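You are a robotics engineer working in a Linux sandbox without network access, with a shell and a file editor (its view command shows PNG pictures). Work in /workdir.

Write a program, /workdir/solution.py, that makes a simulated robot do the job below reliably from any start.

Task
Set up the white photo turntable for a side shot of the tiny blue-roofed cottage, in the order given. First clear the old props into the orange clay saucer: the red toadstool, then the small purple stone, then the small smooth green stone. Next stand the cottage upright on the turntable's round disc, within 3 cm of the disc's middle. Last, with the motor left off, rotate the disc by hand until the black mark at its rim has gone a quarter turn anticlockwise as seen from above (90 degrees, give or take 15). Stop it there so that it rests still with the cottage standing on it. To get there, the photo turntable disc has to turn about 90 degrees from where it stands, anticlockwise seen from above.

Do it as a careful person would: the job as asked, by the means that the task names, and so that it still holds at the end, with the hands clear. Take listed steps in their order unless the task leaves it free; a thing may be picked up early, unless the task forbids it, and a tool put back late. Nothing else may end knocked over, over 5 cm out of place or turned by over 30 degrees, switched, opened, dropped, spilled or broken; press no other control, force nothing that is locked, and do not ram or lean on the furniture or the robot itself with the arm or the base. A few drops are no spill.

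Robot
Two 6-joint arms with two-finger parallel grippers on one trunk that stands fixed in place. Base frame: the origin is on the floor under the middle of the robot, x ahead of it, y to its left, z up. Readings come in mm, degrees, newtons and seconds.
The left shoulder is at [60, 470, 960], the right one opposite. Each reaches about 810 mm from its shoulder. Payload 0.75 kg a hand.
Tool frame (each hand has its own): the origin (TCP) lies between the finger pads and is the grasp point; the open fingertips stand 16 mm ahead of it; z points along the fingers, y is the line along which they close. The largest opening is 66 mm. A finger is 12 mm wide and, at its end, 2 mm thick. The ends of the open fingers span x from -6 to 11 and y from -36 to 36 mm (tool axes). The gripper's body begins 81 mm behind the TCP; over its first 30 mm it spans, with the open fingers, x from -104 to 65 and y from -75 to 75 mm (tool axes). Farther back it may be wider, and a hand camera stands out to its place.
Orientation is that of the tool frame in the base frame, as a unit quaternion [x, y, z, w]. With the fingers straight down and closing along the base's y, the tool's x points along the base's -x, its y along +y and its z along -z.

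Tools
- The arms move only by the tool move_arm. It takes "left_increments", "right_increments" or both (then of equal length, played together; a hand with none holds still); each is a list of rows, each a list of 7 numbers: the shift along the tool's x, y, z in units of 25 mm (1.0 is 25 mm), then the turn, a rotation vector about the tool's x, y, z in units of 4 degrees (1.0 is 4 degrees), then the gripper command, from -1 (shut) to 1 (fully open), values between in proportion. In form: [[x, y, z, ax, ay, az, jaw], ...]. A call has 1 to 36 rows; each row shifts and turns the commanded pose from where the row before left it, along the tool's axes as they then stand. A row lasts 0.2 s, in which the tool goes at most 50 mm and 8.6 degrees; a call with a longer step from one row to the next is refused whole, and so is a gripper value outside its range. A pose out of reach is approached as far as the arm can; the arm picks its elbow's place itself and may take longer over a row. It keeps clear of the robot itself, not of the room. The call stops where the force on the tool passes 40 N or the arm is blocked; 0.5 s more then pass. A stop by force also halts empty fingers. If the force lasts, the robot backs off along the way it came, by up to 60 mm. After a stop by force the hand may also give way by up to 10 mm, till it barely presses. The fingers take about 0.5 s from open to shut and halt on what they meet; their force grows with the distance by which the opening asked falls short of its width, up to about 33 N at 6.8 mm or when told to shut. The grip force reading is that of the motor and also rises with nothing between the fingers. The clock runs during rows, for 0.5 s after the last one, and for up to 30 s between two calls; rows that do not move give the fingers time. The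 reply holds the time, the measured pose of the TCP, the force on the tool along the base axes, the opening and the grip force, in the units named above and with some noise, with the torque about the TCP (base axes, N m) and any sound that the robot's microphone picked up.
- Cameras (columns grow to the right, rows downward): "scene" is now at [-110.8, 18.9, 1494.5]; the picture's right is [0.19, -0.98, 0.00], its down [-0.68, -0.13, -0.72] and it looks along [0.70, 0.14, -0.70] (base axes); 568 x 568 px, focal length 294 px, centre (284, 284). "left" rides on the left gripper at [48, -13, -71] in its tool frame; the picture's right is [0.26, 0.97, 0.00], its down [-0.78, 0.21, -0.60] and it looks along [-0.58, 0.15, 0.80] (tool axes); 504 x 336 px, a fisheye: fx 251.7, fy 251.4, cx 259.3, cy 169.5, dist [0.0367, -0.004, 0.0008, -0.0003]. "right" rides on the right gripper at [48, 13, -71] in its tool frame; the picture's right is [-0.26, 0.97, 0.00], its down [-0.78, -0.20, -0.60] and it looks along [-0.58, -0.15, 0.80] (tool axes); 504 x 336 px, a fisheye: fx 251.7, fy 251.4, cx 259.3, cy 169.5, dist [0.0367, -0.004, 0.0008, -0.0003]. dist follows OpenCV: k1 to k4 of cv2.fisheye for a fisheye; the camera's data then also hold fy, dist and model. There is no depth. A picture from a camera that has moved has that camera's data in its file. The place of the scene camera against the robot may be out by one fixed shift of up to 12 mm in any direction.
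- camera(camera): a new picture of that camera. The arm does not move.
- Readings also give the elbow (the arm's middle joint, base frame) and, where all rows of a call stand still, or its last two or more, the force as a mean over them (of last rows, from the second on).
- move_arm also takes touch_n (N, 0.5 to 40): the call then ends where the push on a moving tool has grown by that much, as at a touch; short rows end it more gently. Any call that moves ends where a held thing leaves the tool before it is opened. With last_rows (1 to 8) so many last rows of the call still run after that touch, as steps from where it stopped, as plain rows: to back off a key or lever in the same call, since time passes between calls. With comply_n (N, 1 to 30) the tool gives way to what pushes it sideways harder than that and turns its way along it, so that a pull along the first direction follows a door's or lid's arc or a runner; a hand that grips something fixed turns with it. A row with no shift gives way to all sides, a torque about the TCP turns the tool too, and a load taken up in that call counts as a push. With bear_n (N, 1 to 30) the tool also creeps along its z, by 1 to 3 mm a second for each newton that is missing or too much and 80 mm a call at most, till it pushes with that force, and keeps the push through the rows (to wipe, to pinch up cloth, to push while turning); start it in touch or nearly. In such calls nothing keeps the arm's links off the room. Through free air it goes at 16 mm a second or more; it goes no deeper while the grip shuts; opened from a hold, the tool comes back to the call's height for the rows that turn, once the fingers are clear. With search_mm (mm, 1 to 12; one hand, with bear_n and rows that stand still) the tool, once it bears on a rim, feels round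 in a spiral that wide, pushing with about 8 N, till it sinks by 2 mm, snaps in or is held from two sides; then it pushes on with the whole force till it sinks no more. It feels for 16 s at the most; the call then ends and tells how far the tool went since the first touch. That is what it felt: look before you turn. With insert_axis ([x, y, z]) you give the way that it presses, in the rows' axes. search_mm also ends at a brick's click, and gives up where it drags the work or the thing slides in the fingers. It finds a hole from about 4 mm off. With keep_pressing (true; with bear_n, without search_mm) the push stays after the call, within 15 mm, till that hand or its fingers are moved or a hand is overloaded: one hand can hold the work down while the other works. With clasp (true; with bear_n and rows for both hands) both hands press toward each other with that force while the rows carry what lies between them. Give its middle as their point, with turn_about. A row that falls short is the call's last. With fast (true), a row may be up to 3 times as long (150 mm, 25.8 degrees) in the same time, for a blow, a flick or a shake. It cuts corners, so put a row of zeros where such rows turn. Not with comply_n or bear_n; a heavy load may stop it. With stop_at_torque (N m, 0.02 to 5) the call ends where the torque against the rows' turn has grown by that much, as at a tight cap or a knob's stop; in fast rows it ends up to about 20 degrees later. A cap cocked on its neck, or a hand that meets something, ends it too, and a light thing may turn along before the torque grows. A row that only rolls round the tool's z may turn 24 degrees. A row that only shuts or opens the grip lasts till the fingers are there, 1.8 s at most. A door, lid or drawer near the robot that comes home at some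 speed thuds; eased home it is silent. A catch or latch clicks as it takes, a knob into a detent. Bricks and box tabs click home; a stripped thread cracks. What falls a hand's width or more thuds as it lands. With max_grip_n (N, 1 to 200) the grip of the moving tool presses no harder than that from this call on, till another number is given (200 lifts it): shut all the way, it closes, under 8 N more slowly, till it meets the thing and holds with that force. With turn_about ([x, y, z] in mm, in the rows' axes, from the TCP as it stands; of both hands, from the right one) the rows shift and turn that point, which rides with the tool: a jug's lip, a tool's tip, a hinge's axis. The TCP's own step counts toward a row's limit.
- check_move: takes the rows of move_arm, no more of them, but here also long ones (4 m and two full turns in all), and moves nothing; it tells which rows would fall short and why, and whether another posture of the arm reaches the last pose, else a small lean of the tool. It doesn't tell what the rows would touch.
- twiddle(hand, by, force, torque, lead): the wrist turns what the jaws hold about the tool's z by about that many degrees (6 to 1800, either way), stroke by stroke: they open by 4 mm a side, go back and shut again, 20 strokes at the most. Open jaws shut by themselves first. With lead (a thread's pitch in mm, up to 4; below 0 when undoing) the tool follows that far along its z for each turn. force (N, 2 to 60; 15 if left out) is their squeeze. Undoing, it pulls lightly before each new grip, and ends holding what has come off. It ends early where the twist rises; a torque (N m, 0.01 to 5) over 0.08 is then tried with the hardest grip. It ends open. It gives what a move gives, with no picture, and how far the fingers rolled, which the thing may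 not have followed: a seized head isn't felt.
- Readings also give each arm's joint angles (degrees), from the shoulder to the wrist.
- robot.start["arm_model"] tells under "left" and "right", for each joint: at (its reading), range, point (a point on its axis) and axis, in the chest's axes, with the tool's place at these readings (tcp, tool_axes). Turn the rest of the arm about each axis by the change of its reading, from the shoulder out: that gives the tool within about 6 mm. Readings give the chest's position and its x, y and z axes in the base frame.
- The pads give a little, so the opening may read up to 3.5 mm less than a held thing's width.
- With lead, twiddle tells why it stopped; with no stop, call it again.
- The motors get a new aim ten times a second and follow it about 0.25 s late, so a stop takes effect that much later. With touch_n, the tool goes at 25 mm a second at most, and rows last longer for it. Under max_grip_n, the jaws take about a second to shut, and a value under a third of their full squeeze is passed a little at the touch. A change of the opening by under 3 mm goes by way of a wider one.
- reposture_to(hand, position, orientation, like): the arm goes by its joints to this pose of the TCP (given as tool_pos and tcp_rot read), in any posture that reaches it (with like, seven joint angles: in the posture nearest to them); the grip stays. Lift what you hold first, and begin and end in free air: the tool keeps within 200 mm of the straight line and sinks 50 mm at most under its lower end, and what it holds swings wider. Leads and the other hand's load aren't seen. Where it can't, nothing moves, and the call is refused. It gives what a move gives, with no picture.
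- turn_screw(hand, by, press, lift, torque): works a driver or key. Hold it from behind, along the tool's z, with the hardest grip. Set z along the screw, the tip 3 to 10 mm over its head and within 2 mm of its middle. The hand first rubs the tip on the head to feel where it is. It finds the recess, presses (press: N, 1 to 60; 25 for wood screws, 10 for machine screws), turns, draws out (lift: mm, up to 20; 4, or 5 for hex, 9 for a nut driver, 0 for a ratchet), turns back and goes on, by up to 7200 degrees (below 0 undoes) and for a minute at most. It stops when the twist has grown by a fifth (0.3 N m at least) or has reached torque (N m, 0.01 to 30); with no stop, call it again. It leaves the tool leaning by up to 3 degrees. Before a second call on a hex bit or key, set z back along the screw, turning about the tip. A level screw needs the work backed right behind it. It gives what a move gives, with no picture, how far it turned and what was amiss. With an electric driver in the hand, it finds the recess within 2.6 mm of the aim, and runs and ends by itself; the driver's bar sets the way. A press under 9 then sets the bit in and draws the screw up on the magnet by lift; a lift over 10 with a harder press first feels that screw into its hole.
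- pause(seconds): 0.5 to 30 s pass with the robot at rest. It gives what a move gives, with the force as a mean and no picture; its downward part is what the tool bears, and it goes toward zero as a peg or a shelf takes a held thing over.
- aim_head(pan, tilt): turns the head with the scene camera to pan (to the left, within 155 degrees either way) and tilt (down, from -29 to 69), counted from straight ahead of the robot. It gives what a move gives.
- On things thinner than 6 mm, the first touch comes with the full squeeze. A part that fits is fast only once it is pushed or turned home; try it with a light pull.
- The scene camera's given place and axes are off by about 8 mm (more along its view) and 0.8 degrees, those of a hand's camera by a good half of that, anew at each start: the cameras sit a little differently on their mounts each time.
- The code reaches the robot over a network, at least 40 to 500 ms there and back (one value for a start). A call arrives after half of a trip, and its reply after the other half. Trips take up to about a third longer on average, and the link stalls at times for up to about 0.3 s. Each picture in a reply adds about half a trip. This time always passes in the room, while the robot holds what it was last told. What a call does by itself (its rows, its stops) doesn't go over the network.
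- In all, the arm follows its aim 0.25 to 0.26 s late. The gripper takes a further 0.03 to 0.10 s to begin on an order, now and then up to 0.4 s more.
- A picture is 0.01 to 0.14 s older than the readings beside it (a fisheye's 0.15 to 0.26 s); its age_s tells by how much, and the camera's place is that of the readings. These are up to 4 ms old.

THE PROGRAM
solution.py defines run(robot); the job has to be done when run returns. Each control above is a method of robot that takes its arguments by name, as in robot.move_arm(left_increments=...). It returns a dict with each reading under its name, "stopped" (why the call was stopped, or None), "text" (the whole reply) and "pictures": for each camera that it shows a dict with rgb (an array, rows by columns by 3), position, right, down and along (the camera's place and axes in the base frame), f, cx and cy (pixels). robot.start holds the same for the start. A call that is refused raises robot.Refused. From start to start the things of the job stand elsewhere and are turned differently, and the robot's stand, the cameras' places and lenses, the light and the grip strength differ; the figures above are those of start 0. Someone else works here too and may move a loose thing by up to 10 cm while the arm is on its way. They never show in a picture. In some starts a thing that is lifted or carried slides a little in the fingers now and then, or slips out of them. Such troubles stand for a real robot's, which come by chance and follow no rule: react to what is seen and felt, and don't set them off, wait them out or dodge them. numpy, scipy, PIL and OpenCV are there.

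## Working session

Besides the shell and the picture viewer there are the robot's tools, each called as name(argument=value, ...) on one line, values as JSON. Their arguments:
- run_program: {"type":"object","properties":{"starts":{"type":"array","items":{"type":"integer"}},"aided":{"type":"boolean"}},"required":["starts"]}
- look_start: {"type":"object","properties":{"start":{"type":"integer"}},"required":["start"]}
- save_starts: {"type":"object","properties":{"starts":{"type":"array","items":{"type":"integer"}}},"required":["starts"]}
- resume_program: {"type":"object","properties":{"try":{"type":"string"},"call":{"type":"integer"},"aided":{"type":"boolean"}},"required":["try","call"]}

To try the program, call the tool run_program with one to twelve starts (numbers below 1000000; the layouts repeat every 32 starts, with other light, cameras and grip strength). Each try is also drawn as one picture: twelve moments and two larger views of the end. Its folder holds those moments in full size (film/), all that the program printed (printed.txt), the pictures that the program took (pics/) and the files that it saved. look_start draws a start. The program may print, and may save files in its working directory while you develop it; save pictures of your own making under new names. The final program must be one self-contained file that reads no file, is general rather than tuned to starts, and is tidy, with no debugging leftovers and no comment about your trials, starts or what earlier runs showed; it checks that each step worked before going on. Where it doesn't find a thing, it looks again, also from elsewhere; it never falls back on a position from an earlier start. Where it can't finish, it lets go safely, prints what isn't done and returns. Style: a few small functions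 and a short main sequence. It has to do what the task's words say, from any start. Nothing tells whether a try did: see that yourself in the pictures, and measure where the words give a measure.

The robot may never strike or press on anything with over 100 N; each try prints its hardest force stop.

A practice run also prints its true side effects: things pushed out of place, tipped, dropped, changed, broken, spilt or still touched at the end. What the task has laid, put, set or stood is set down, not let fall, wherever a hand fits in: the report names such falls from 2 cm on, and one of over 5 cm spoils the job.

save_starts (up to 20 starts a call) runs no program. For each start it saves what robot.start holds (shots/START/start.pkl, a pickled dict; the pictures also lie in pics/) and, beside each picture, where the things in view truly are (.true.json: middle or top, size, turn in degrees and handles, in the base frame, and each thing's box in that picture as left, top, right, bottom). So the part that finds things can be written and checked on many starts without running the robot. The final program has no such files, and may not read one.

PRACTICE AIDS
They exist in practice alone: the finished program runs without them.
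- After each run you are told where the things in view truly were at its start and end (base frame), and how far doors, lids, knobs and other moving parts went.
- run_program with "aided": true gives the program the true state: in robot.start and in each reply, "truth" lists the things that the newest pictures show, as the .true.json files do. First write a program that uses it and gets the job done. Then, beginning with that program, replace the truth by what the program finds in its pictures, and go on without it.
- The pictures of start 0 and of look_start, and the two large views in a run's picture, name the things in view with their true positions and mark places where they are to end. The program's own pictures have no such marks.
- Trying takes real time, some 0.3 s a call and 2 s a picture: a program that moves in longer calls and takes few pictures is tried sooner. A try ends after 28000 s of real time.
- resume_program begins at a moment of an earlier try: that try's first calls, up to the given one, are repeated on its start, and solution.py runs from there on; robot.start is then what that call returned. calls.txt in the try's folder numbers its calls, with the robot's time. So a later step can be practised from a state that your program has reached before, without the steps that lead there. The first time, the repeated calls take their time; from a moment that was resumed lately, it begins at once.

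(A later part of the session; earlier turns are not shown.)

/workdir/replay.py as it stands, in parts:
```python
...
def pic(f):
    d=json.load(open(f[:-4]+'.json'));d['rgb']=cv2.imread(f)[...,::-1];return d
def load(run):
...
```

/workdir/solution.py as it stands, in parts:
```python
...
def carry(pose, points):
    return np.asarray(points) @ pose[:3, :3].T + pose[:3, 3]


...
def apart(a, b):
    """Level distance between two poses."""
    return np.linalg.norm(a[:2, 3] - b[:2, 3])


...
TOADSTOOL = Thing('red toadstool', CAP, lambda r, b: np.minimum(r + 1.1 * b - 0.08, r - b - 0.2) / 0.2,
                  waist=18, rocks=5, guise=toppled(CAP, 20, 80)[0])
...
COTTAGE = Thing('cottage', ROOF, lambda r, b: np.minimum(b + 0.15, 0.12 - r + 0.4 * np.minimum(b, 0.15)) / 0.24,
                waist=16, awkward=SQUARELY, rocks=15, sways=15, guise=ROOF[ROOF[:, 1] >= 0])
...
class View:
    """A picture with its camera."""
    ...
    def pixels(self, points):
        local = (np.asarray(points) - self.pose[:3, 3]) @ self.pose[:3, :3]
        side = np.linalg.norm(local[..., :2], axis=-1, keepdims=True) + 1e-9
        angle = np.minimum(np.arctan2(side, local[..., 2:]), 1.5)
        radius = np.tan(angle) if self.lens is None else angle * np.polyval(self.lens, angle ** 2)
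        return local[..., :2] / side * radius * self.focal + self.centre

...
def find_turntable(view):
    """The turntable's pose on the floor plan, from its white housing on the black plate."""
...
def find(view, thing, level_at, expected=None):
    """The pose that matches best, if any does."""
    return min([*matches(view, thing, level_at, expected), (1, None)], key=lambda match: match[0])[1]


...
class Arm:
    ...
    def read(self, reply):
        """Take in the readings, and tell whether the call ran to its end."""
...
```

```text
truly, at the start (base frame, mm): clay toadstool middle [617.0, 227.0, 1002.0], turned 41.0 degrees; clay saucer middle [402.0, 22.0, 889.0], turned 36.0 degrees; tumbled amethyst middle [546.0, 279.0, 997.0], turned -143.0 degrees; tumbled jade middle [601.0, -89.0, 889.0], turned 56.0 degrees; tiny cottage middle [536.0, -34.0, 898.0], turned 35.0 degrees; turntable disc top [540.0, 270.0, 988.0], turned -90.0 degrees; photo turntable disc middle [540.0, 270.0, 982.0], turned to -0.0 degrees (shut 0.0, open 360.0); clip jar clip middle [424.0, -455.0, 1047.0], turned to 0.0 degrees (shut 0.0, open 150.0); clip jar lid middle [479.0, -455.0, 1052.0], turned to -0.0 degrees (shut 0.0, open 220.0); clip jar clip middle [424.0, -295.0, 1047.0], turned to 0.0 degrees (shut 0.0, open 150.0); clip jar lid middle [479.0, -295.0, 1052.0], turned to -0.0 degrees (shut 0.0, open 220.0); clip jar middle [480.0, -455.0, 962.0], turned -90.0 degrees; small spray bottle trigger middle [589.0, -515.0, 1060.0], turned to -0.0 degrees (shut 0.0, open 20.0); photo turntable switch middle [377.0, 370.0, 932.0], turned to 0.0 degrees (shut 0.0, open 90.0); clip jar middle [480.0, -295.0, 962.0], turned -90.0 degrees; small spray bottle middle [620.0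, -515.0, 992.0], turned 0.0 degrees
truly, at the end (base frame, mm): clay toadstool middle [410.0, 13.0, 898.0], turned 55.0 degrees; clay saucer middle [392.0, 20.0, 889.0], turned 35.0 degrees; tumbled amethyst middle [387.0, 40.0, 893.0], turned 102.0 degrees; tumbled jade middle [377.0, 11.0, 893.0], turned 63.0 degrees; tiny cottage middle [540.0, 267.0, 1006.0], turned -178.0 degrees; turntable disc top [540.0, 270.0, 988.0], turned 1.0 degrees; photo turntable disc middle [540.0, 270.0, 982.0], turned to 91.4 degrees (shut 0.0, open 360.0); clip jar clip middle [424.0, -455.0, 1047.0], turned to 0.0 degrees (shut 0.0, open 150.0); clip jar lid middle [479.0, -455.0, 1052.0], turned to -0.0 degrees (shut 0.0, open 220.0); twine reel crank middle [490.0, 730.0, 1045.0], turned to -0.0 degrees (shut 0.0, open 360.0); small spray bottle trigger middle [589.0, -515.0, 1060.0], turned to -0.0 degrees (shut 0.0, open 20.0); clip jar clip middle [424.0, -295.0, 1047.0], turned to 0.0 degrees (shut 0.0, open 150.0); clip jar middle [480.0, -455.0, 962.0], turned -90.0 degrees; photo turntable switch middle [377.0, 370.0, 932.0], turned to 0.0 degrees (shut 0.0, open 90.0); clip jar lid middle [479.0, -295.0, 1052.0], turned to -0.0 degrees (shut 0.0, open 220.0); small spray bottle middle [620.0, -515.0, 992.0], turned 0.0 degrees
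truly, parts that move: photo turntable disc turns from 0 (shut) to 360 (open) degrees: -0 at the start, -1.3 to 91.5 on the way, 91.4 at the end; clip jar clip turns from 0 (shut) to 150 (open) degrees: 0 at the start, 0 to 0 on the way, 0 at the end; clip jar lid turns from 0 (shut) to 220 (open) degrees: -0 at the start, -0 to -0 on the way, -0 at the end; clip jar clip turns from 0 (shut) to 150 (open) degrees: 0 at the start, 0 to 0 on the way, 0 at the end; clip jar lid turns from 0 (shut) to 220 (open) degrees: -0 at the start, -0 to -0 on the way, -0 at the end; small spray bottle trigger turns from 0 (shut) to 20 (open) degrees: -0 at the start, -0 to -0 on the way, -0 at the end; photo turntable switch turns from 0 (shut) to 90 (open) degrees: 0 at the start, 0 to 0 on the way, 0 at the end; twine reel crank turns from 0 (shut) to 360 (open) degrees: -0 at the start, -0 to -0 on the way, -0 at the end

start 804093: the program ran to its end; ended at 689 s after 431 calls; force stops 0; side effects: none; picture: runs/023_start804093/film.png
truly, at the start (base frame, mm): clay toadstool middle [415.0, 173.0, 1002.0], turned -55.0 degrees; clay saucer middle [372.0, -54.0, 889.0], turned -2.0 degrees; tumbled amethyst middle [449.0, 230.0, 997.0], turned 171.0 degrees; tumbled jade middle [542.0, -145.0, 889.0], turned 21.0 degrees; tiny cottage middle [488.0, -43.0, 898.0], turned -99.0 degrees; turntable disc top [490.0, 170.0, 988.0], turned -90.0 degrees; photo turntable disc middle [490.0, 170.0, 982.0], turned to -0.0 degrees (shut 0.0, open 360.0); photo turntable switch middle [327.0, 270.0, 932.0], turned to 0.0 degrees (shut 0.0, open 90.0); clip jar clip middle [374.0, -395.0, 1047.0], turned to 0.0 degrees (shut 0.0, open 150.0); clip jar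 lid middle [430.0, -395.0, 1052.0], turned to -0.0 degrees (shut 0.0, open 220.0); clip jar middle [430.0, -395.0, 962.0], turned -90.0 degrees
truly, at the end (base frame, mm): clay toadstool middle [371.0, -56.0, 898.0], turned -55.0 degrees; clay saucer middle [363.0, -51.0, 889.0], turned -7.0 degrees; tumbled amethyst middle [357.0, -31.0, 893.0], turned 98.0 degrees; tumbled jade middle [343.0, -58.0, 896.0], turned 49.0 degrees; tiny cottage middle [483.0, 170.0, 1006.0], turned 19.0 degrees; turntable disc top [490.0, 170.0, 988.0], turned -5.0 degrees; photo turntable disc middle [490.0, 170.0, 982.0], turned to 84.7 degrees (shut 0.0, open 360.0); clip jar clip middle [374.0, -555.0, 1047.0], turned to 0.0 degrees (shut 0.0, open 150.0); clip jar lid middle [430.0, -555.0, 1052.0], turned to -0.0 degrees (shut 0.0, open 220.0); twine reel crank middle [440.0, 630.0, 1045.0], turned to -0.0 degrees (shut 0.0, open 360.0); clip jar clip middle [374.0, -395.0, 1047.0], turned to 0.0 degrees (shut 0.0, open 150.0); clip jar lid middle [430.0, -395.0, 1052.0], turned to -0.0 degrees (shut 0.0, open 220.0); small spray bottle trigger middle [539.0, -615.0, 1060.0], turned to -0.0 degrees (shut 0.0, open 20.0); clip jar middle [430.0, -555.0, 962.0], turned -90.0 degrees; clip jar middle [430.0, -395.0, 962.0], turned -90.0 degrees; small spray bottle middle [570.0, -615.0, 992.0], turned 0.0 degrees
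truly, parts that move: photo turntable disc turns from 0 (shut) to 360 (open) degrees: -0 at the start, -0.4 to 84.9 on the way, 84.7 at the end; photo turntable switch turns from 0 (shut) to 90 (open) degrees: 0 at the start, 0 to 0 on the way, 0 at the end; clip jar clip turns from 0 (shut) to 150 (open) degrees: 0 at the start, 0 to 0 on the way, 0 at the end; clip jar lid turns from 0 (shut) to 220 (open) degrees: -0 at the start, -0 to -0 on the way, -0 at the end; twine reel crank turns from 0 (shut) to 360 (open) degrees: -0 at the start, -0 to -0 on the way, -0 at the end; flower press crank turns from 0 (shut) to 720 (open) degrees: 0 at the start, 0 to 0 on the way, 0 at the end; clip jar lid turns from 0 (shut) to 220 (open) degrees: -0 at the start, -0 to -0 on the way, -0 at the end; clip jar lid turns from 0 (shut) to 220 (open) degrees: -0 at the start, -0 to -0 on the way, -0 at the end
Trying again: the cottage is not where it was

start 69374: the program ran to its end; ended at 382 s after 250 calls; force stops 0; side effects: none; picture: runs/023_start69374/film.png
truly, at the start (base frame, mm): clay toadstool middle [393.0, 203.0, 1002.0], turned 49.0 degrees; clay saucer middle [302.0, -167.0, 889.0], turned -19.0 degrees; tumbled amethyst middle [461.0, 265.0, 997.0], turned -69.0 degrees; tumbled jade middle [384.0, -48.0, 889.0], turned -90.0 degrees; tiny cottage middle [413.0, -102.0, 898.0], turned 34.0 degrees; turntable disc top [440.0, 220.0, 988.0], turned -90.0 degrees; photo turntable disc middle [440.0, 220.0, 982.0], turned to 0.0 degrees (shut 0.0, open 360.0); clip jar clip middle [324.0, -520.0, 1047.0], turned to 0.0 degrees (shut 0.0, open 150.0); clip jar lid middle [379.0, -520.0, 1052.0], turned to -0.0 degrees (shut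 0.0, open 220.0); clip jar clip middle [324.0, -360.0, 1047.0], turned to 0.0 degrees (shut 0.0, open 150.0); clip jar lid middle [379.0, -360.0, 1052.0], turned to -0.0 degrees (shut 0.0, open 220.0); clip jar middle [380.0, -520.0, 962.0], turned -90.0 degrees; small spray bottle trigger middle [489.0, -580.0, 1060.0], turned to -0.0 degrees (shut 0.0, open 20.0); clip jar middle [380.0, -360.0, 962.0], turned -90.0 degrees; photo turntable switch middle [277.0, 320.0, 932.0], turned to 0.0 degrees (shut 0.0, open 90.0); small spray bottle middle [520.0, -580.0, 992.0], turned 0.0 degrees
truly, at the end (base frame, mm): clay toadstool middle [310.0, -177.0, 898.0], turned -8.0 degrees; clay saucer middle [295.0, -167.0, 889.0], turned -16.0 degrees; tumbled amethyst middle [287.0, -148.0, 893.0], turned -76.0 degrees; tumbled jade middle [278.0, -176.0, 893.0], turned -145.0 degrees; tiny cottage middle [438.0, 219.0, 1006.0], turned 167.0 degrees; turntable disc top [440.0, 220.0, 988.0], turned 1.0 degrees; photo turntable disc middle [440.0, 220.0, 982.0], turned to 91.1 degrees (shut 0.0, open 360.0); clip jar clip middle [324.0, -520.0, 1047.0], turned to 0.0 degrees (shut 0.0, open 150.0); clip jar lid middle [379.0, -520.0, 1052.0], turned to -0.0 degrees (shut 0.0, open 220.0); twine reel crank middle [390.0, 680.0, 1045.0], turned to -0.0 degrees (shut 0.0, open 360.0); small spray bottle trigger middle [489.0, -580.0, 1060.0], turned to -0.0 degrees (shut 0.0, open 20.0); clip jar clip middle [324.0, -360.0, 1047.0], turned to 0.0 degrees (shut 0.0, open 150.0); clip jar lid middle [379.0, -360.0, 1052.0], turned to -0.0 degrees (shut 0.0, open 220.0); clip jar middle [380.0, -520.0, 962.0], turned -90.0 degrees; small spray bottle middle [520.0, -580.0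, 992.0], turned 0.0 degrees; clip jar middle [380.0, -360.0, 962.0], turned -90.0 degrees
truly, parts that move: photo turntable disc turns from 0 (shut) to 360 (open) degrees: 0 at the start, -0.3 to 91.9 on the way, 91.1 at the end; clip jar clip turns from 0 (shut) to 150 (open) degrees: 0 at the start, 0 to 0 on the way, 0 at the end; clip jar lid turns from 0 (shut) to 220 (open) degrees: -0 at the start, -0 to -0 on the way, -0 at the end; clip jar clip turns from 0 (shut) to 150 (open) degrees: 0 at the start, 0 to 0 on the way, 0 at the end; clip jar lid turns from 0 (shut) to 220 (open) degrees: -0 at the start, -0 to -0 on the way, -0 at the end; small spray bottle trigger turns from 0 (shut) to 20 (open) degrees: -0 at the start, -0 to -0 on the way, -0 at the end; photo turntable switch turns from 0 (shut) to 90 (open) degrees: 0 at the start, 0 to 0 on the way, 0 at the end; twine reel crank turns from 0 (shut) to 360 (open) degrees: -0 at the start, -0 to -0 on the way, -0 at the end

start 270657: the program ran to its end; ended at 451 s after 249 calls; force stops 0; side effects: none; picture: runs/023_start270657/film.png
truly, at the start (base frame, mm): clay toadstool middle [511.0, 256.0, 1002.0], turned 110.0 degrees; clay saucer middle [370.0, 34.0, 889.0], turned -11.0 degrees; tumbled amethyst middle [436.0, 224.0, 997.0], turned 53.0 degrees; tumbled jade middle [464.0, 35.0, 889.0], turned 128.0 degrees; tiny cottage middle [511.0, -27.0, 898.0], turned -139.0 degrees; turntable disc top [490.0, 270.0, 988.0], turned -90.0 degrees; photo turntable disc middle [490.0, 270.0, 982.0], turned to 0.0 degrees (shut 0.0, open 360.0); clip jar clip middle [374.0, -400.0, 1047.0], turned to 0.0 degrees (shut 0.0, open 150.0); clip jar lid middle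 [429.0, -400.0, 1052.0], turned to -0.0 degrees (shut 0.0, open 220.0); small spray bottle trigger middle [539.0, -460.0, 1060.0], turned to -0.0 degrees (shut 0.0, open 20.0); clip jar middle [430.0, -400.0, 962.0], turned -90.0 degrees; twine reel crank middle [440.0, 730.0, 1045.0], turned to -0.0 degrees (shut 0.0, open 360.0); clip jar clip middle [374.0, -240.0, 1047.0], turned to 0.0 degrees (shut 0.0, open 150.0); clip jar lid middle [429.0, -240.0, 1052.0], turned to -0.0 degrees (shut 0.0, open 220.0); small spray bottle middle [570.0, -460.0, 992.0], turned 0.0 degrees; clip jar middle [430.0, -240.0, 962.0], turned -90.0 degrees
truly, at the end (base frame, mm): clay toadstool middle [374.0, 25.0, 898.0], turned 123.0 degrees; clay saucer middle [354.0, 35.0, 889.0], turned -14.0 degrees; tumbled amethyst middle [345.0, 54.0, 893.0], turned 95.0 degrees; tumbled jade middle [338.0, 27.0, 893.0], turned 149.0 degrees; tiny cottage middle [486.0, 265.0, 1006.0], turned -46.0 degrees; turntable disc top [490.0, 270.0, 988.0], turned 0.0 degrees; photo turntable disc middle [490.0, 270.0, 982.0], turned to 90.1 degrees (shut 0.0, open 360.0); clip jar clip middle [374.0, -400.0, 1047.0], turned to 0.0 degrees (shut 0.0, open 150.0); twine reel crank middle [440.0, 730.0, 1045.0], turned to -0.0 degrees (shut 0.0, open 360.0); clip jar lid middle [429.0, -400.0, 1052.0], turned to -0.0 degrees (shut 0.0, open 220.0); small spray bottle trigger middle [539.0, -460.0, 1060.0], turned to -0.0 degrees (shut 0.0, open 20.0); clip jar middle [430.0, -400.0, 962.0], turned -90.0 degrees; photo turntable switch middle [327.0, 370.0, 932.0], turned to 0.0 degrees (shut 0.0, open 90.0); clip jar lid middle [429.0, -240.0, 1052.0], turned to -0.0 degrees (shut 0.0, open 220.0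); small spray bottle middle [570.0, -460.0, 992.0], turned 0.0 degrees
truly, parts that move: photo turntable disc turns from 0 (shut) to 360 (open) degrees: 0 at the start, -0.2 to 91 on the way, 90.1 at the end; clip jar clip turns from 0 (shut) to 150 (open) degrees: 0 at the start, 0 to 0 on the way, 0 at the end; clip jar lid turns from 0 (shut) to 220 (open) degrees: -0 at the start, -0 to -0 on the way, -0 at the end; small spray bottle trigger turns from 0 (shut) to 20 (open) degrees: -0 at the start, -0 to -0 on the way, -0 at the end; twine reel crank turns from 0 (shut) to 360 (open) degrees: -0 at the start, -0 to -0 on the way, -0 at the end; clip jar clip turns from 0 (shut) to 150 (open) degrees: 0 at the start, 0 to 0 on the way, 0 at the end; clip jar lid turns from 0 (shut) to 220 (open) degrees: -0 at the start, -0 to -0 on the way, -0 at the end; photo turntable switch turns from 0 (shut) to 90 (open) degrees: 0 at the start, 0 to 0 on the way, 0 at the end

start 126818: the program ran to its end; ended at 560 s after 321 calls; force stops 0; side effects: none; picture: runs/023_start126818/film.png
truly, at the start (base frame, mm): clay toadstool middle [545.0, 248.0, 1002.0], turned 47.0 degrees; clay saucer middle [397.0, -112.0, 889.0], turned -168.0 degrees; tumbled amethyst middle [569.0, 177.0, 997.0], turned -30.0 degrees; tumbled jade middle [524.0, -245.0, 889.0], turned -38.0 degrees; tiny cottage middle [510.0, -126.0, 898.0], turned -133.0 degrees; turntable disc top [540.0, 220.0, 988.0], turned -90.0 degrees; photo turntable disc middle [540.0, 220.0, 982.0], turned to -0.0 degrees (shut 0.0, open 360.0); twine reel crank middle [490.0, 680.0, 1045.0], turned to -0.0 degrees (shut 0.0, open 360.0); clip jar lid middle [480.0,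 -357.0, 1052.0], turned to -0.0 degrees (shut 0.0, open 220.0); fern leaf middle [420.0, 800.0, 881.0], turned -180.0 degrees; clip jar middle [480.0, -357.0, 962.0], turned -90.0 degrees; photo turntable switch middle [377.0, 320.0, 932.0], turned to 0.0 degrees (shut 0.0, open 90.0); fern leaf middle [560.0, 800.0, 881.0], turned -180.0 degrees
truly, at the end (base frame, mm): clay toadstool middle [403.0, -118.0, 898.0], turned 60.0 degrees; clay saucer middle [389.0, -109.0, 889.0], turned -170.0 degrees; tumbled amethyst middle [381.0, -91.0, 893.0], turned -61.0 degrees; tumbled jade middle [375.0, -118.0, 893.0], turned 55.0 degrees; tiny cottage middle [540.0, 220.0, 1006.0], turned 60.0 degrees; turntable disc top [540.0, 220.0, 988.0], turned 0.0 degrees; photo turntable disc middle [540.0, 220.0, 982.0], turned to 89.8 degrees (shut 0.0, open 360.0); clip jar clip middle [424.0, -517.0, 1047.0], turned to 0.0 degrees (shut 0.0, open 150.0); clip jar lid middle [480.0, -517.0, 1052.0], turned to -0.0 degrees (shut 0.0, open 220.0); twine reel crank middle [490.0, 680.0, 1045.0], turned to -0.0 degrees (shut 0.0, open 360.0); clip jar clip middle [424.0, -357.0, 1047.0], turned to 0.0 degrees (shut 0.0, open 150.0); small spray bottle trigger middle [589.0, -577.0, 1060.0], turned to -0.0 degrees (shut 0.0, open 20.0); clip jar lid middle [480.0, -357.0, 1052.0], turned to -0.0 degrees (shut 0.0, open 220.0); clip jar middle [480.0, -517.0, 962.0], turned -90.0 degrees; photo turntable switch middle [377.0, 320.0, 932.0], turned to 0.0 degrees (shut 0.0, open 90.0); clip jar middle [480.0, -357.0, 962.0], turned -90.0 degrees
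truly, parts that move: photo turntable disc turns from 0 (shut) to 360 (open) degrees: -0 at the start, -0.5 to 90 on the way, 89.8 at the end; twine reel crank turns from 0 (shut) to 360 (open) degrees: -0 at the start, -0 to -0 on the way, -0 at the end; clip jar lid turns from 0 (shut) to 220 (open) degrees: -0 at the start, -0 to -0 on the way, -0 at the end; photo turntable switch turns from 0 (shut) to 90 (open) degrees: 0 at the start, 0 to 0 on the way, 0 at the end; clip jar lid turns from 0 (shut) to 220 (open) degrees: -0 at the start, -0 to -0 on the way, -0 at the end; small spray bottle trigger turns from 0 (shut) to 20 (open) degrees: -0 at the start, -0 to -0 on the way, -0 at the end; clip jar lid turns from 0 (shut) to 220 (open) degrees: -0 at the start, -0 to -0 on the way, -0 at the end; tampers drawer slides from 0 (shut) to 270 (open) mm: 0 at the start, 0 to 0 on the way, 0 at the end

start 522694: the program ran to its end; ended at 419 s after 240 calls; force stops 0; side effects: none; picture: runs/023_start522694/film.png
truly, at the start (base frame, mm): clay toadstool middle [577.0, 316.0, 1002.0], turned -73.0 degrees; clay saucer middle [453.0, 38.0, 889.0], turned -164.0 degrees; tumbled amethyst middle [465.0, 372.0, 997.0], turned 7.0 degrees; tumbled jade middle [475.0, -80.0, 889.0], turned 19.0 degrees; tiny cottage middle [551.0, 30.0, 898.0], turned -142.0 degrees; turntable disc top [540.0, 320.0, 988.0], turned -90.0 degrees; photo turntable disc middle [540.0, 320.0, 982.0], turned to 0.0 degrees (shut 0.0, open 360.0); clip jar clip middle [424.0, -413.0, 1047.0], turned to 0.0 degrees (shut 0.0, open 150.0); clip jar lid middle [479.0, -413.0, 1052.0], turned to -0.0 degrees (shut 0.0, open 220.0); clip jar middle [480.0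, -413.0, 962.0], turned -90.0 degrees; clip jar lid middle [479.0, -253.0, 1052.0], turned to -0.0 degrees (shut 0.0, open 220.0); small spray bottle trigger middle [589.0, -473.0, 1060.0], turned to -0.0 degrees (shut 0.0, open 20.0); photo turntable switch middle [377.0, 420.0, 932.0], turned to 0.0 degrees (shut 0.0, open 90.0); clip jar middle [480.0, -253.0, 962.0], turned -90.0 degrees; small spray bottle middle [620.0, -473.0, 992.0], turned 0.0 degrees
truly, at the end (base frame, mm): clay toadstool middle [467.0, 21.0, 898.0], turned -94.0 degrees; clay saucer middle [451.0, 37.0, 889.0], turned -166.0 degrees; tumbled amethyst middle [448.0, 58.0, 893.0], turned -82.0 degrees; tumbled jade middle [435.0, 32.0, 893.0], turned 37.0 degrees; tiny cottage middle [537.0, 318.0, 1006.0], turned -16.0 degrees; turntable disc top [540.0, 320.0, 988.0], turned -1.0 degrees; photo turntable disc middle [540.0, 320.0, 982.0], turned to 88.9 degrees (shut 0.0, open 360.0); clip jar clip middle [424.0, -413.0, 1047.0], turned to 0.0 degrees (shut 0.0, open 150.0); clip jar lid middle [479.0, -413.0, 1052.0], turned to -0.0 degrees (shut 0.0, open 220.0); twine reel crank middle [490.0, 780.0, 1045.0], turned to -0.0 degrees (shut 0.0, open 360.0); small spray bottle trigger middle [589.0, -473.0, 1060.0], turned to -0.0 degrees (shut 0.0, open 20.0); photo turntable switch middle [377.0, 420.0, 932.0], turned to 0.0 degrees (shut 0.0, open 90.0); clip jar middle [480.0, -413.0, 962.0], turned -90.0 degrees; clip jar lid middle [479.0, -253.0, 1052.0], turned to -0.0 degrees (shut 0.0, open 220.0)
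truly, parts that move: photo turntable disc turns from 0 (shut) to 360 (open) degrees: 0 at the start, -1.8 to 89.5 on the way, 88.9 at the end; clip jar clip turns from 0 (shut) to 150 (open) degrees: 0 at the start, 0 to 0 on the way, 0 at the end; clip jar lid turns from 0 (shut) to 220 (open) degrees: -0 at the start, -0 to -0 on the way, -0 at the end; clip jar lid turns from 0 (shut) to 220 (open) degrees: -0 at the start, -0 to -0 on the way, -0 at the end; small spray bottle trigger turns from 0 (shut) to 20 (open) degrees: -0 at the start, -0 to -0 on the way, -0 at the end; photo turntable switch turns from 0 (shut) to 90 (open) degrees: 0 at the start, 0 to 0 on the way, 0 at the end; twine reel crank turns from 0 (shut) to 360 (open) degrees: -0 at the start, -0 to -0 on the way, -0 at the end; tampers drawer slides from 0 (shut) to 270 (open) mm: 0 at the start, 0 to 0 on the way, 0 at the end

start 801127: the program ran to its end; ended at 393 s after 254 calls; force stops 0; side effects: none; picture: runs/023_start801127/film.png
truly, at the start (base frame, mm): clay toadstool middle [498.0, 312.0, 1002.0], turned 59.0 degrees; clay saucer middle [298.0, 65.0, 889.0], turned -105.0 degrees; tumbled amethyst middle [437.0, 361.0, 997.0], turned 121.0 degrees; tumbled jade middle [449.0, -68.0, 889.0], turned -65.0 degrees; tiny cottage middle [529.0, 58.0, 898.0], turned 96.0 degrees; turntable disc top [440.0, 320.0, 988.0], turned -90.0 degrees; photo turntable disc middle [440.0, 320.0, 982.0], turned to -0.0 degrees (shut 0.0, open 360.0); clip jar clip middle [324.0, -409.0, 1047.0], turned to 0.0 degrees (shut 0.0, open 150.0); clip jar lid middle [379.0, -409.0, 1052.0], turned to -0.0 degrees (shut 0.0, open 220.0); small spray bottle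 trigger middle [489.0, -469.0, 1060.0], turned to -0.0 degrees (shut 0.0, open 20.0); clip jar middle [380.0, -409.0, 962.0], turned -90.0 degrees; clip jar clip middle [324.0, -249.0, 1047.0], turned to 0.0 degrees (shut 0.0, open 150.0); clip jar lid middle [379.0, -249.0, 1052.0], turned to -0.0 degrees (shut 0.0, open 220.0); photo turntable switch middle [277.0, 420.0, 932.0], turned to 0.0 degrees (shut 0.0, open 90.0); small spray bottle middle [520.0, -469.0, 992.0], turned 0.0 degrees; clip jar middle [380.0, -249.0, 962.0], turned -90.0 degrees
truly, at the end (base frame, mm): clay toadstool middle [318.0, 59.0, 898.0], turned 17.0 degrees; clay saucer middle [296.0, 66.0, 889.0], turned -99.0 degrees; tumbled amethyst middle [282.0, 82.0, 893.0], turned 107.0 degrees; tumbled jade middle [284.0, 53.0, 893.0], turned -104.0 degrees; tiny cottage middle [440.0, 320.0, 1006.0], turned -102.0 degrees; turntable disc top [440.0, 320.0, 988.0], turned 3.0 degrees; photo turntable disc middle [440.0, 320.0, 982.0], turned to 92.8 degrees (shut 0.0, open 360.0); clip jar clip middle [324.0, -409.0, 1047.0], turned to 0.0 degrees (shut 0.0, open 150.0); clip jar lid middle [379.0, -409.0, 1052.0], turned to -0.0 degrees (shut 0.0, open 220.0); small spray bottle trigger middle [489.0, -469.0, 1060.0], turned to -0.0 degrees (shut 0.0, open 20.0); twine reel crank middle [390.0, 780.0, 1045.0], turned to -0.0 degrees (shut 0.0, open 360.0); photo turntable switch middle [277.0, 420.0, 932.0], turned to 0.0 degrees (shut 0.0, open 90.0); clip jar middle [380.0, -409.0, 962.0], turned -90.0 degrees; small spray bottle middle [520.0, -469.0, 992.0], turned 0.0 degrees; clip jar lid middle [379.0, -249.0, 1052.0], turned to -0.0 degrees (shut 0.0, open 220.0)
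truly, parts that move: photo turntable disc turns from 0 (shut) to 360 (open) degrees: -0 at the start, -1.2 to 94.3 on the way, 92.8 at the end; clip jar clip turns from 0 (shut) to 150 (open) degrees: 0 at the start, 0 to 0 on the way, 0 at the end; clip jar lid turns from 0 (shut) to 220 (open) degrees: -0 at the start, -0 to -0 on the way, -0 at the end; small spray bottle trigger turns from 0 (shut) to 20 (open) degrees: -0 at the start, -0 to -0 on the way, -0 at the end; clip jar clip turns from 0 (shut) to 150 (open) degrees: 0 at the start, 0 to 0 on the way, 0 at the end; clip jar lid turns from 0 (shut) to 220 (open) degrees: -0 at the start, -0 to -0 on the way, -0 at the end; photo turntable switch turns from 0 (shut) to 90 (open) degrees: 0 at the start, 0 to 0 on the way, 0 at the end; twine reel crank turns from 0 (shut) to 360 (open) degrees: -0 at the start, -0 to -0 on the way, -0 at the end
Trying again: the red toadstool is not where it was

start 474523: the program ran to its end; ended at 499 s after 274 calls; force stops 0; side effects: none; picture: runs/023_start474523/film.png
truly, at the start (base frame, mm): clay toadstool middle [581.0, 338.0, 1002.0], turned -13.0 degrees; clay saucer middle [478.0, -120.0, 889.0], turned -18.0 degrees; tumbled amethyst middle [573.0, 274.0, 997.0], turned 11.0 degrees; tumbled jade middle [568.0, -46.0, 889.0], turned -17.0 degrees; tiny cottage middle [472.0, 18.0, 898.0], turned -4.0 degrees; turntable disc top [540.0, 270.0, 988.0], turned -90.0 degrees; photo turntable disc middle [540.0, 270.0, 982.0], turned to 0.0 degrees (shut 0.0, open 360.0); clip jar clip middle [448.0, -430.0, 1047.0], turned to 0.0 degrees (shut 0.0, open 150.0); clip jar lid middle [503.0, -430.0, 1052.0], turned to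 -0.0 degrees (shut 0.0, open 220.0); clip jar clip middle [448.0, -270.0, 1047.0], turned to 0.0 degrees (shut 0.0, open 150.0); clip jar middle [504.0, -430.0, 962.0], turned -90.0 degrees; twine reel crank middle [490.0, 730.0, 1045.0], turned to -0.0 degrees (shut 0.0, open 360.0); clip jar lid middle [503.0, -270.0, 1052.0], turned to -0.0 degrees (shut 0.0, open 220.0); small spray bottle trigger middle [613.0, -490.0, 1060.0], turned to -0.0 degrees (shut 0.0, open 20.0); clip jar middle [504.0, -270.0, 962.0], turned -90.0 degrees; small spray bottle middle [644.0, -490.0, 992.0], turned 0.0 degrees
truly, at the end (base frame, mm): clay toadstool middle [484.0, -116.0, 898.0], turned -87.0 degrees; clay saucer middle [475.0, -119.0, 889.0], turned -17.0 degrees; tumbled amethyst middle [453.0, -114.0, 893.0], turned 160.0 degrees; tumbled jade middle [471.0, -140.0, 898.0], turned 75.0 degrees; tiny cottage middle [537.0, 269.0, 1006.0], turned 67.0 degrees; turntable disc top [540.0, 270.0, 988.0], turned -1.0 degrees; photo turntable disc middle [540.0, 270.0, 982.0], turned to 89.1 degrees (shut 0.0, open 360.0); clip jar clip middle [448.0, -430.0, 1047.0], turned to 0.0 degrees (shut 0.0, open 150.0); twine reel crank middle [490.0, 730.0, 1045.0], turned to -0.0 degrees (shut 0.0, open 360.0); clip jar lid middle [503.0, -430.0, 1052.0], turned to -0.0 degrees (shut 0.0, open 220.0); small spray bottle trigger middle [613.0, -490.0, 1060.0], turned to -0.0 degrees (shut 0.0, open 20.0); photo turntable switch middle [377.0, 370.0, 932.0], turned to 0.0 degrees (shut 0.0, open 90.0); clip jar middle [504.0, -430.0, 962.0], turned -90.0 degrees; clip jar clip middle [448.0, -270.0, 1047.0], turned to 0.0 degrees (shut 0.0, open 150.0); clip jar lid middle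 [503.0, -270.0, 1052.0], turned to -0.0 degrees (shut 0.0, open 220.0)
truly, parts that move: photo turntable disc turns from 0 (shut) to 360 (open) degrees: 0 at the start, -8.6 to 90.2 on the way, 89.1 at the end; clip jar clip turns from 0 (shut) to 150 (open) degrees: 0 at the start, 0 to 0 on the way, 0 at the end; clip jar lid turns from 0 (shut) to 220 (open) degrees: -0 at the start, -0 to -0 on the way, -0 at the end; clip jar clip turns from 0 (shut) to 150 (open) degrees: 0 at the start, 0 to 0 on the way, 0 at the end; twine reel crank turns from 0 (shut) to 360 (open) degrees: -0 at the start, -0 to -0 on the way, -0 at the end; clip jar lid turns from 0 (shut) to 220 (open) degrees: -0 at the start, -0 to -0 on the way, -0 at the end; small spray bottle trigger turns from 0 (shut) to 20 (open) degrees: -0 at the start, -0 to -0 on the way, -0 at the end; photo turntable switch turns from 0 (shut) to 90 (open) degrees: 0 at the start, 0 to 0 on the way, 0 at the end

start 498399: the program ran to its end; ended at 626 s after 352 calls; force stops 0; side effects: none; picture: runs/023_start498399/film.png
truly, at the start (base frame, mm): clay toadstool middle [670.0, 135.0, 1002.0], turned -1.0 degrees; clay saucer middle [450.0, -90.0, 889.0], turned 84.0 degrees; tumbled amethyst middle [627.0, 191.0, 997.0], turned -152.0 degrees; tumbled jade middle [484.0, -251.0, 889.0], turned -62.0 degrees; tiny cottage middle [632.0, -213.0, 898.0], turned -175.0 degrees; turntable disc top [590.0, 170.0, 988.0], turned -90.0 degrees; photo turntable disc middle [590.0, 170.0, 982.0], turned to -0.0 degrees (shut 0.0, open 360.0); twine reel crank middle [540.0, 630.0, 1045.0], turned to -0.0 degrees (shut 0.0, open 360.0); photo turntable switch middle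 [427.0, 270.0, 932.0], turned to 0.0 degrees (shut 0.0, open 90.0); clip jar lid middle [530.0, -410.0, 1052.0], turned to -0.0 degrees (shut 0.0, open 220.0); fern leaf middle [470.0, 750.0, 881.0], turned -180.0 degrees
truly, at the end (base frame, mm): clay toadstool middle [457.0, -104.0, 898.0], turned 26.0 degrees; clay saucer middle [442.0, -92.0, 889.0], turned 86.0 degrees; tumbled amethyst middle [450.0, -72.0, 893.0], turned 126.0 degrees; tumbled jade middle [425.0, -93.0, 893.0], turned -161.0 degrees; tiny cottage middle [588.0, 169.0, 1006.0], turned -30.0 degrees; turntable disc top [590.0, 170.0, 988.0], turned 2.0 degrees; photo turntable disc middle [590.0, 170.0, 982.0], turned to 91.7 degrees (shut 0.0, open 360.0); clip jar clip middle [474.0, -570.0, 1047.0], turned to 0.0 degrees (shut 0.0, open 150.0); clip jar lid middle [530.0, -570.0, 1052.0], turned to -0.0 degrees (shut 0.0, open 220.0); twine reel crank middle [540.0, 630.0, 1045.0], turned to -0.0 degrees (shut 0.0, open 360.0); clip jar clip middle [474.0, -410.0, 1047.0], turned to 0.0 degrees (shut 0.0, open 150.0); clip jar lid middle [530.0, -410.0, 1052.0], turned to -0.0 degrees (shut 0.0, open 220.0); clip jar middle [530.0, -570.0, 962.0], turned -90.0 degrees; small spray bottle trigger middle [639.0, -630.0, 1060.0], turned to -0.0 degrees (shut 0.0, open 20.0); clip jar middle [530.0, -410.0, 962.0], turned -90.0 degrees; fern leaf middle [470.0, 750.0, 881.0], turned -180.0 degrees
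truly, parts that move: photo turntable disc turns from 0 (shut) to 360 (open) degrees: -0 at the start, -0.8 to 91.7 on the way, 91.7 at the end; twine reel crank turns from 0 (shut) to 360 (open) degrees: -0 at the start, -0 to -0 on the way, -0 at the end; photo turntable switch turns from 0 (shut) to 90 (open) degrees: 0 at the start, 0 to 0 on the way, 0 at the end; clip jar lid turns from 0 (shut) to 220 (open) degrees: -0 at the start, -0 to -0 on the way, -0 at the end; clip jar lid turns from 0 (shut) to 220 (open) degrees: -0 at the start, -0 to -0 on the way, -0 at the end; clip jar lid turns from 0 (shut) to 220 (open) degrees: -0 at the start, -0 to -0 on the way, -0 at the end; small spray bottle trigger turns from 0 (shut) to 20 (open) degrees: -0 at the start, -0 to -0 on the way, -0 at the end; clip jar clip turns from 0 (shut) to 150 (open) degrees: 0 at the start, 0 to 0 on the way, 0 at the end
Trying again: the fingers missed the red toadstool
```

```bash
cd /workdir && cp solution.py old/solution_023.py && cmp solution.py runs/023_start498399/solution.py && grep -ci "truth\|DEV\b\|open(\|pickle\|trial" solution.py; cat > t47.py <<'E'
from replay import *
import io,contextlib
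ims=[]
for r in sorted(glob.glob('runs/023_*')):
    f=sorted(glob.glob(r+'/pics/*_scene.png'),key=lambda f:int(f.split('/')[-1].split('_')[0]))[-1]
    v=View(pic(f));t=find_turntable(v);p=v.pixels(carry(t,(-50,-130,940)))
    ims.append(cv2.resize(cv2.getRectSubPix(cv2.imread(f),(130,80),tuple(map(float,p))),None,fx=2.4,fy=2.4,interpolation=cv2.INTER_CUBIC))
cv2.imwrite('v/a.png',np.vstack([np.hstack(ims[i:i+4]) for i in (0,4,8)]))
for r,th in ('023_start804093',COTTAGE),('023_start801127',TOADSTOOL),('023_start498399',TOADSTOOL):
    with contextlib.redirect_stdout(io.StringIO()): sc,V=load(r)
    last=None;out=[]
    for v in V[12:]:
        p=find(v,th,sc.level_at)
        if p is not None and (last is None or apart(p,last)>9): last=p;out.append('%s %s'%(v.f.split('/')[-1][:-4],p[:3,3].round().astype(int)))
    print(r,th.name,*out[:6],sep=' | ')
E
python t47.py
```

```text
0
023_start804093 | cottage | 050_scene [500 -40 880] | 203_right [ 376 -150  880] | 258_scene [ 459 -176  880] | 325_right [ 376 -145  880] | 395_left [497 180 988] | 469_left [491 173 988]
023_start801127 | red toadstool | 049_scene [501 314 988] | 067_scene [460 402 988] | 087_scene [371  66 880] | 097_left [325  61 884] | 164_scene [286  85 884] | 176_right [322  61 884]
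023_start498399 | red toadstool | 051_scene [664 133 988] | 076_scene [581 123 988] | 108_left [ 456 -107  884]
```

View /workdir/v/a.png

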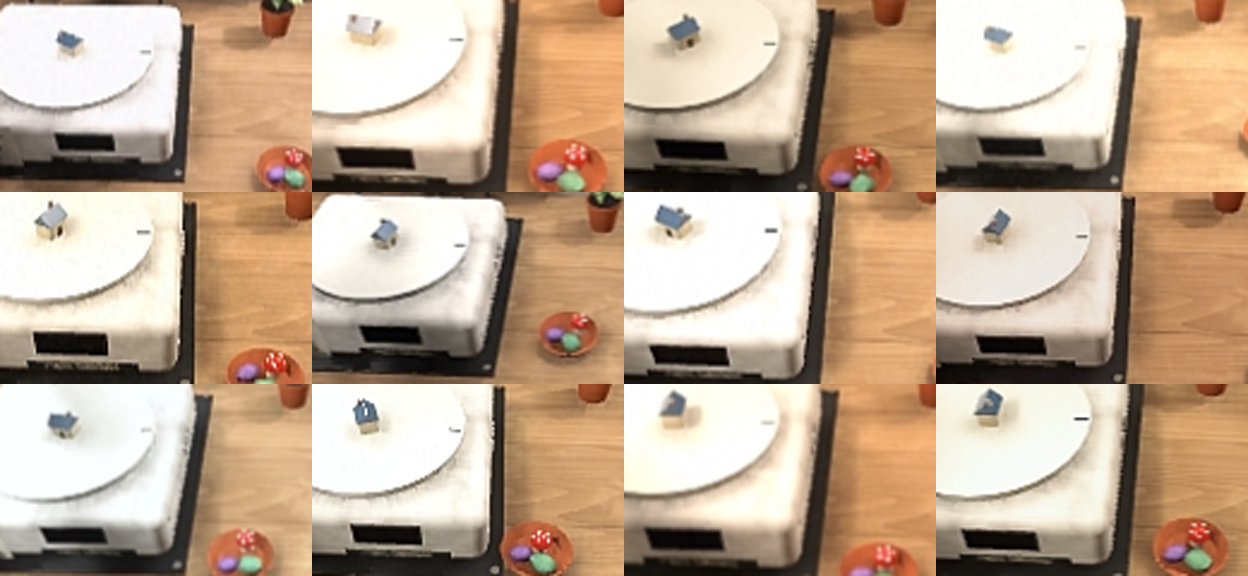

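```bash
cd /workdir && cmp solution.py old/solution_023.py && echo identical && python -c "import ast;ast.parse(open('solution.py').read());print('parses')" && wc -l solution.py && grep -nE "truth|open\(|pickle|imwrite|imread|np\.load|np\.save|DEV" solution.py; grep -nE "^(import|from) " solution.py; tail -n 45 solution.py
```

```text
identical
parses
1022 solution.py
5:from contextlib import suppress
6:from itertools import product
8:import cv2
9:import numpy as np
10:from scipy.ndimage import label, maximum_filter, minimum_filter
11:from scipy.optimize import least_squares
12:from scipy.spatial import ConvexHull, cKDTree
13:from scipy.spatial.transform import Rotation
    """Turn the disc stroke by stroke till the mark is seen at its goal, pressing harder if the fingers skid."""
    mark, press = read_mark(scene), 10
    for _ in range(8):
        missing = wrap(goal - mark)
        if np.isnan(missing):
            raise Failure('the black mark is nowhere to be seen')
        if abs(missing) < 6:
            return
        angle = np.clip(missing + 3 * np.sign(missing), -100, 100)
        drag_disc(scene, angle, press)
        before, mark = mark, read_mark(scene, mark + angle)
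        if wrap(mark - before) / angle < 0.6:
            press += 3
    raise Failure('the disc does not come to a quarter turn')


# ---------------------------------------------------------------- the job

def check_all(scene, goal):
    """Look at everything once more, and mend what has come undone."""
    scene.search(*THINGS)
    for thing in ORDER:
        if not in_place(scene, thing, slack=8):
            print(f'Trying again: the {thing.name} has left its place')
            bring(scene, thing)
            turn_disc(scene, goal)


def run(robot):
    scene = Scene(robot)
    undone = [f'placing the {thing.name}' for thing in ORDER] + ['turning the disc', 'the last check']
    try:
        survey(scene)
        first_mark = read_mark(scene)
        for thing in ORDER:
            bring(scene, thing)
            undone.pop(0)
        goal = quarter_on(first_mark, read_mark(scene))
        turn_disc(scene, goal)
        undone.pop(0)
        check_all(scene, goal)
    except Exception as failure:
        print(f'Not done: {", ".join(undone)}. Reason: {failure}')
    with suppress(Failure, robot.Refused):
        let_go(scene)
```

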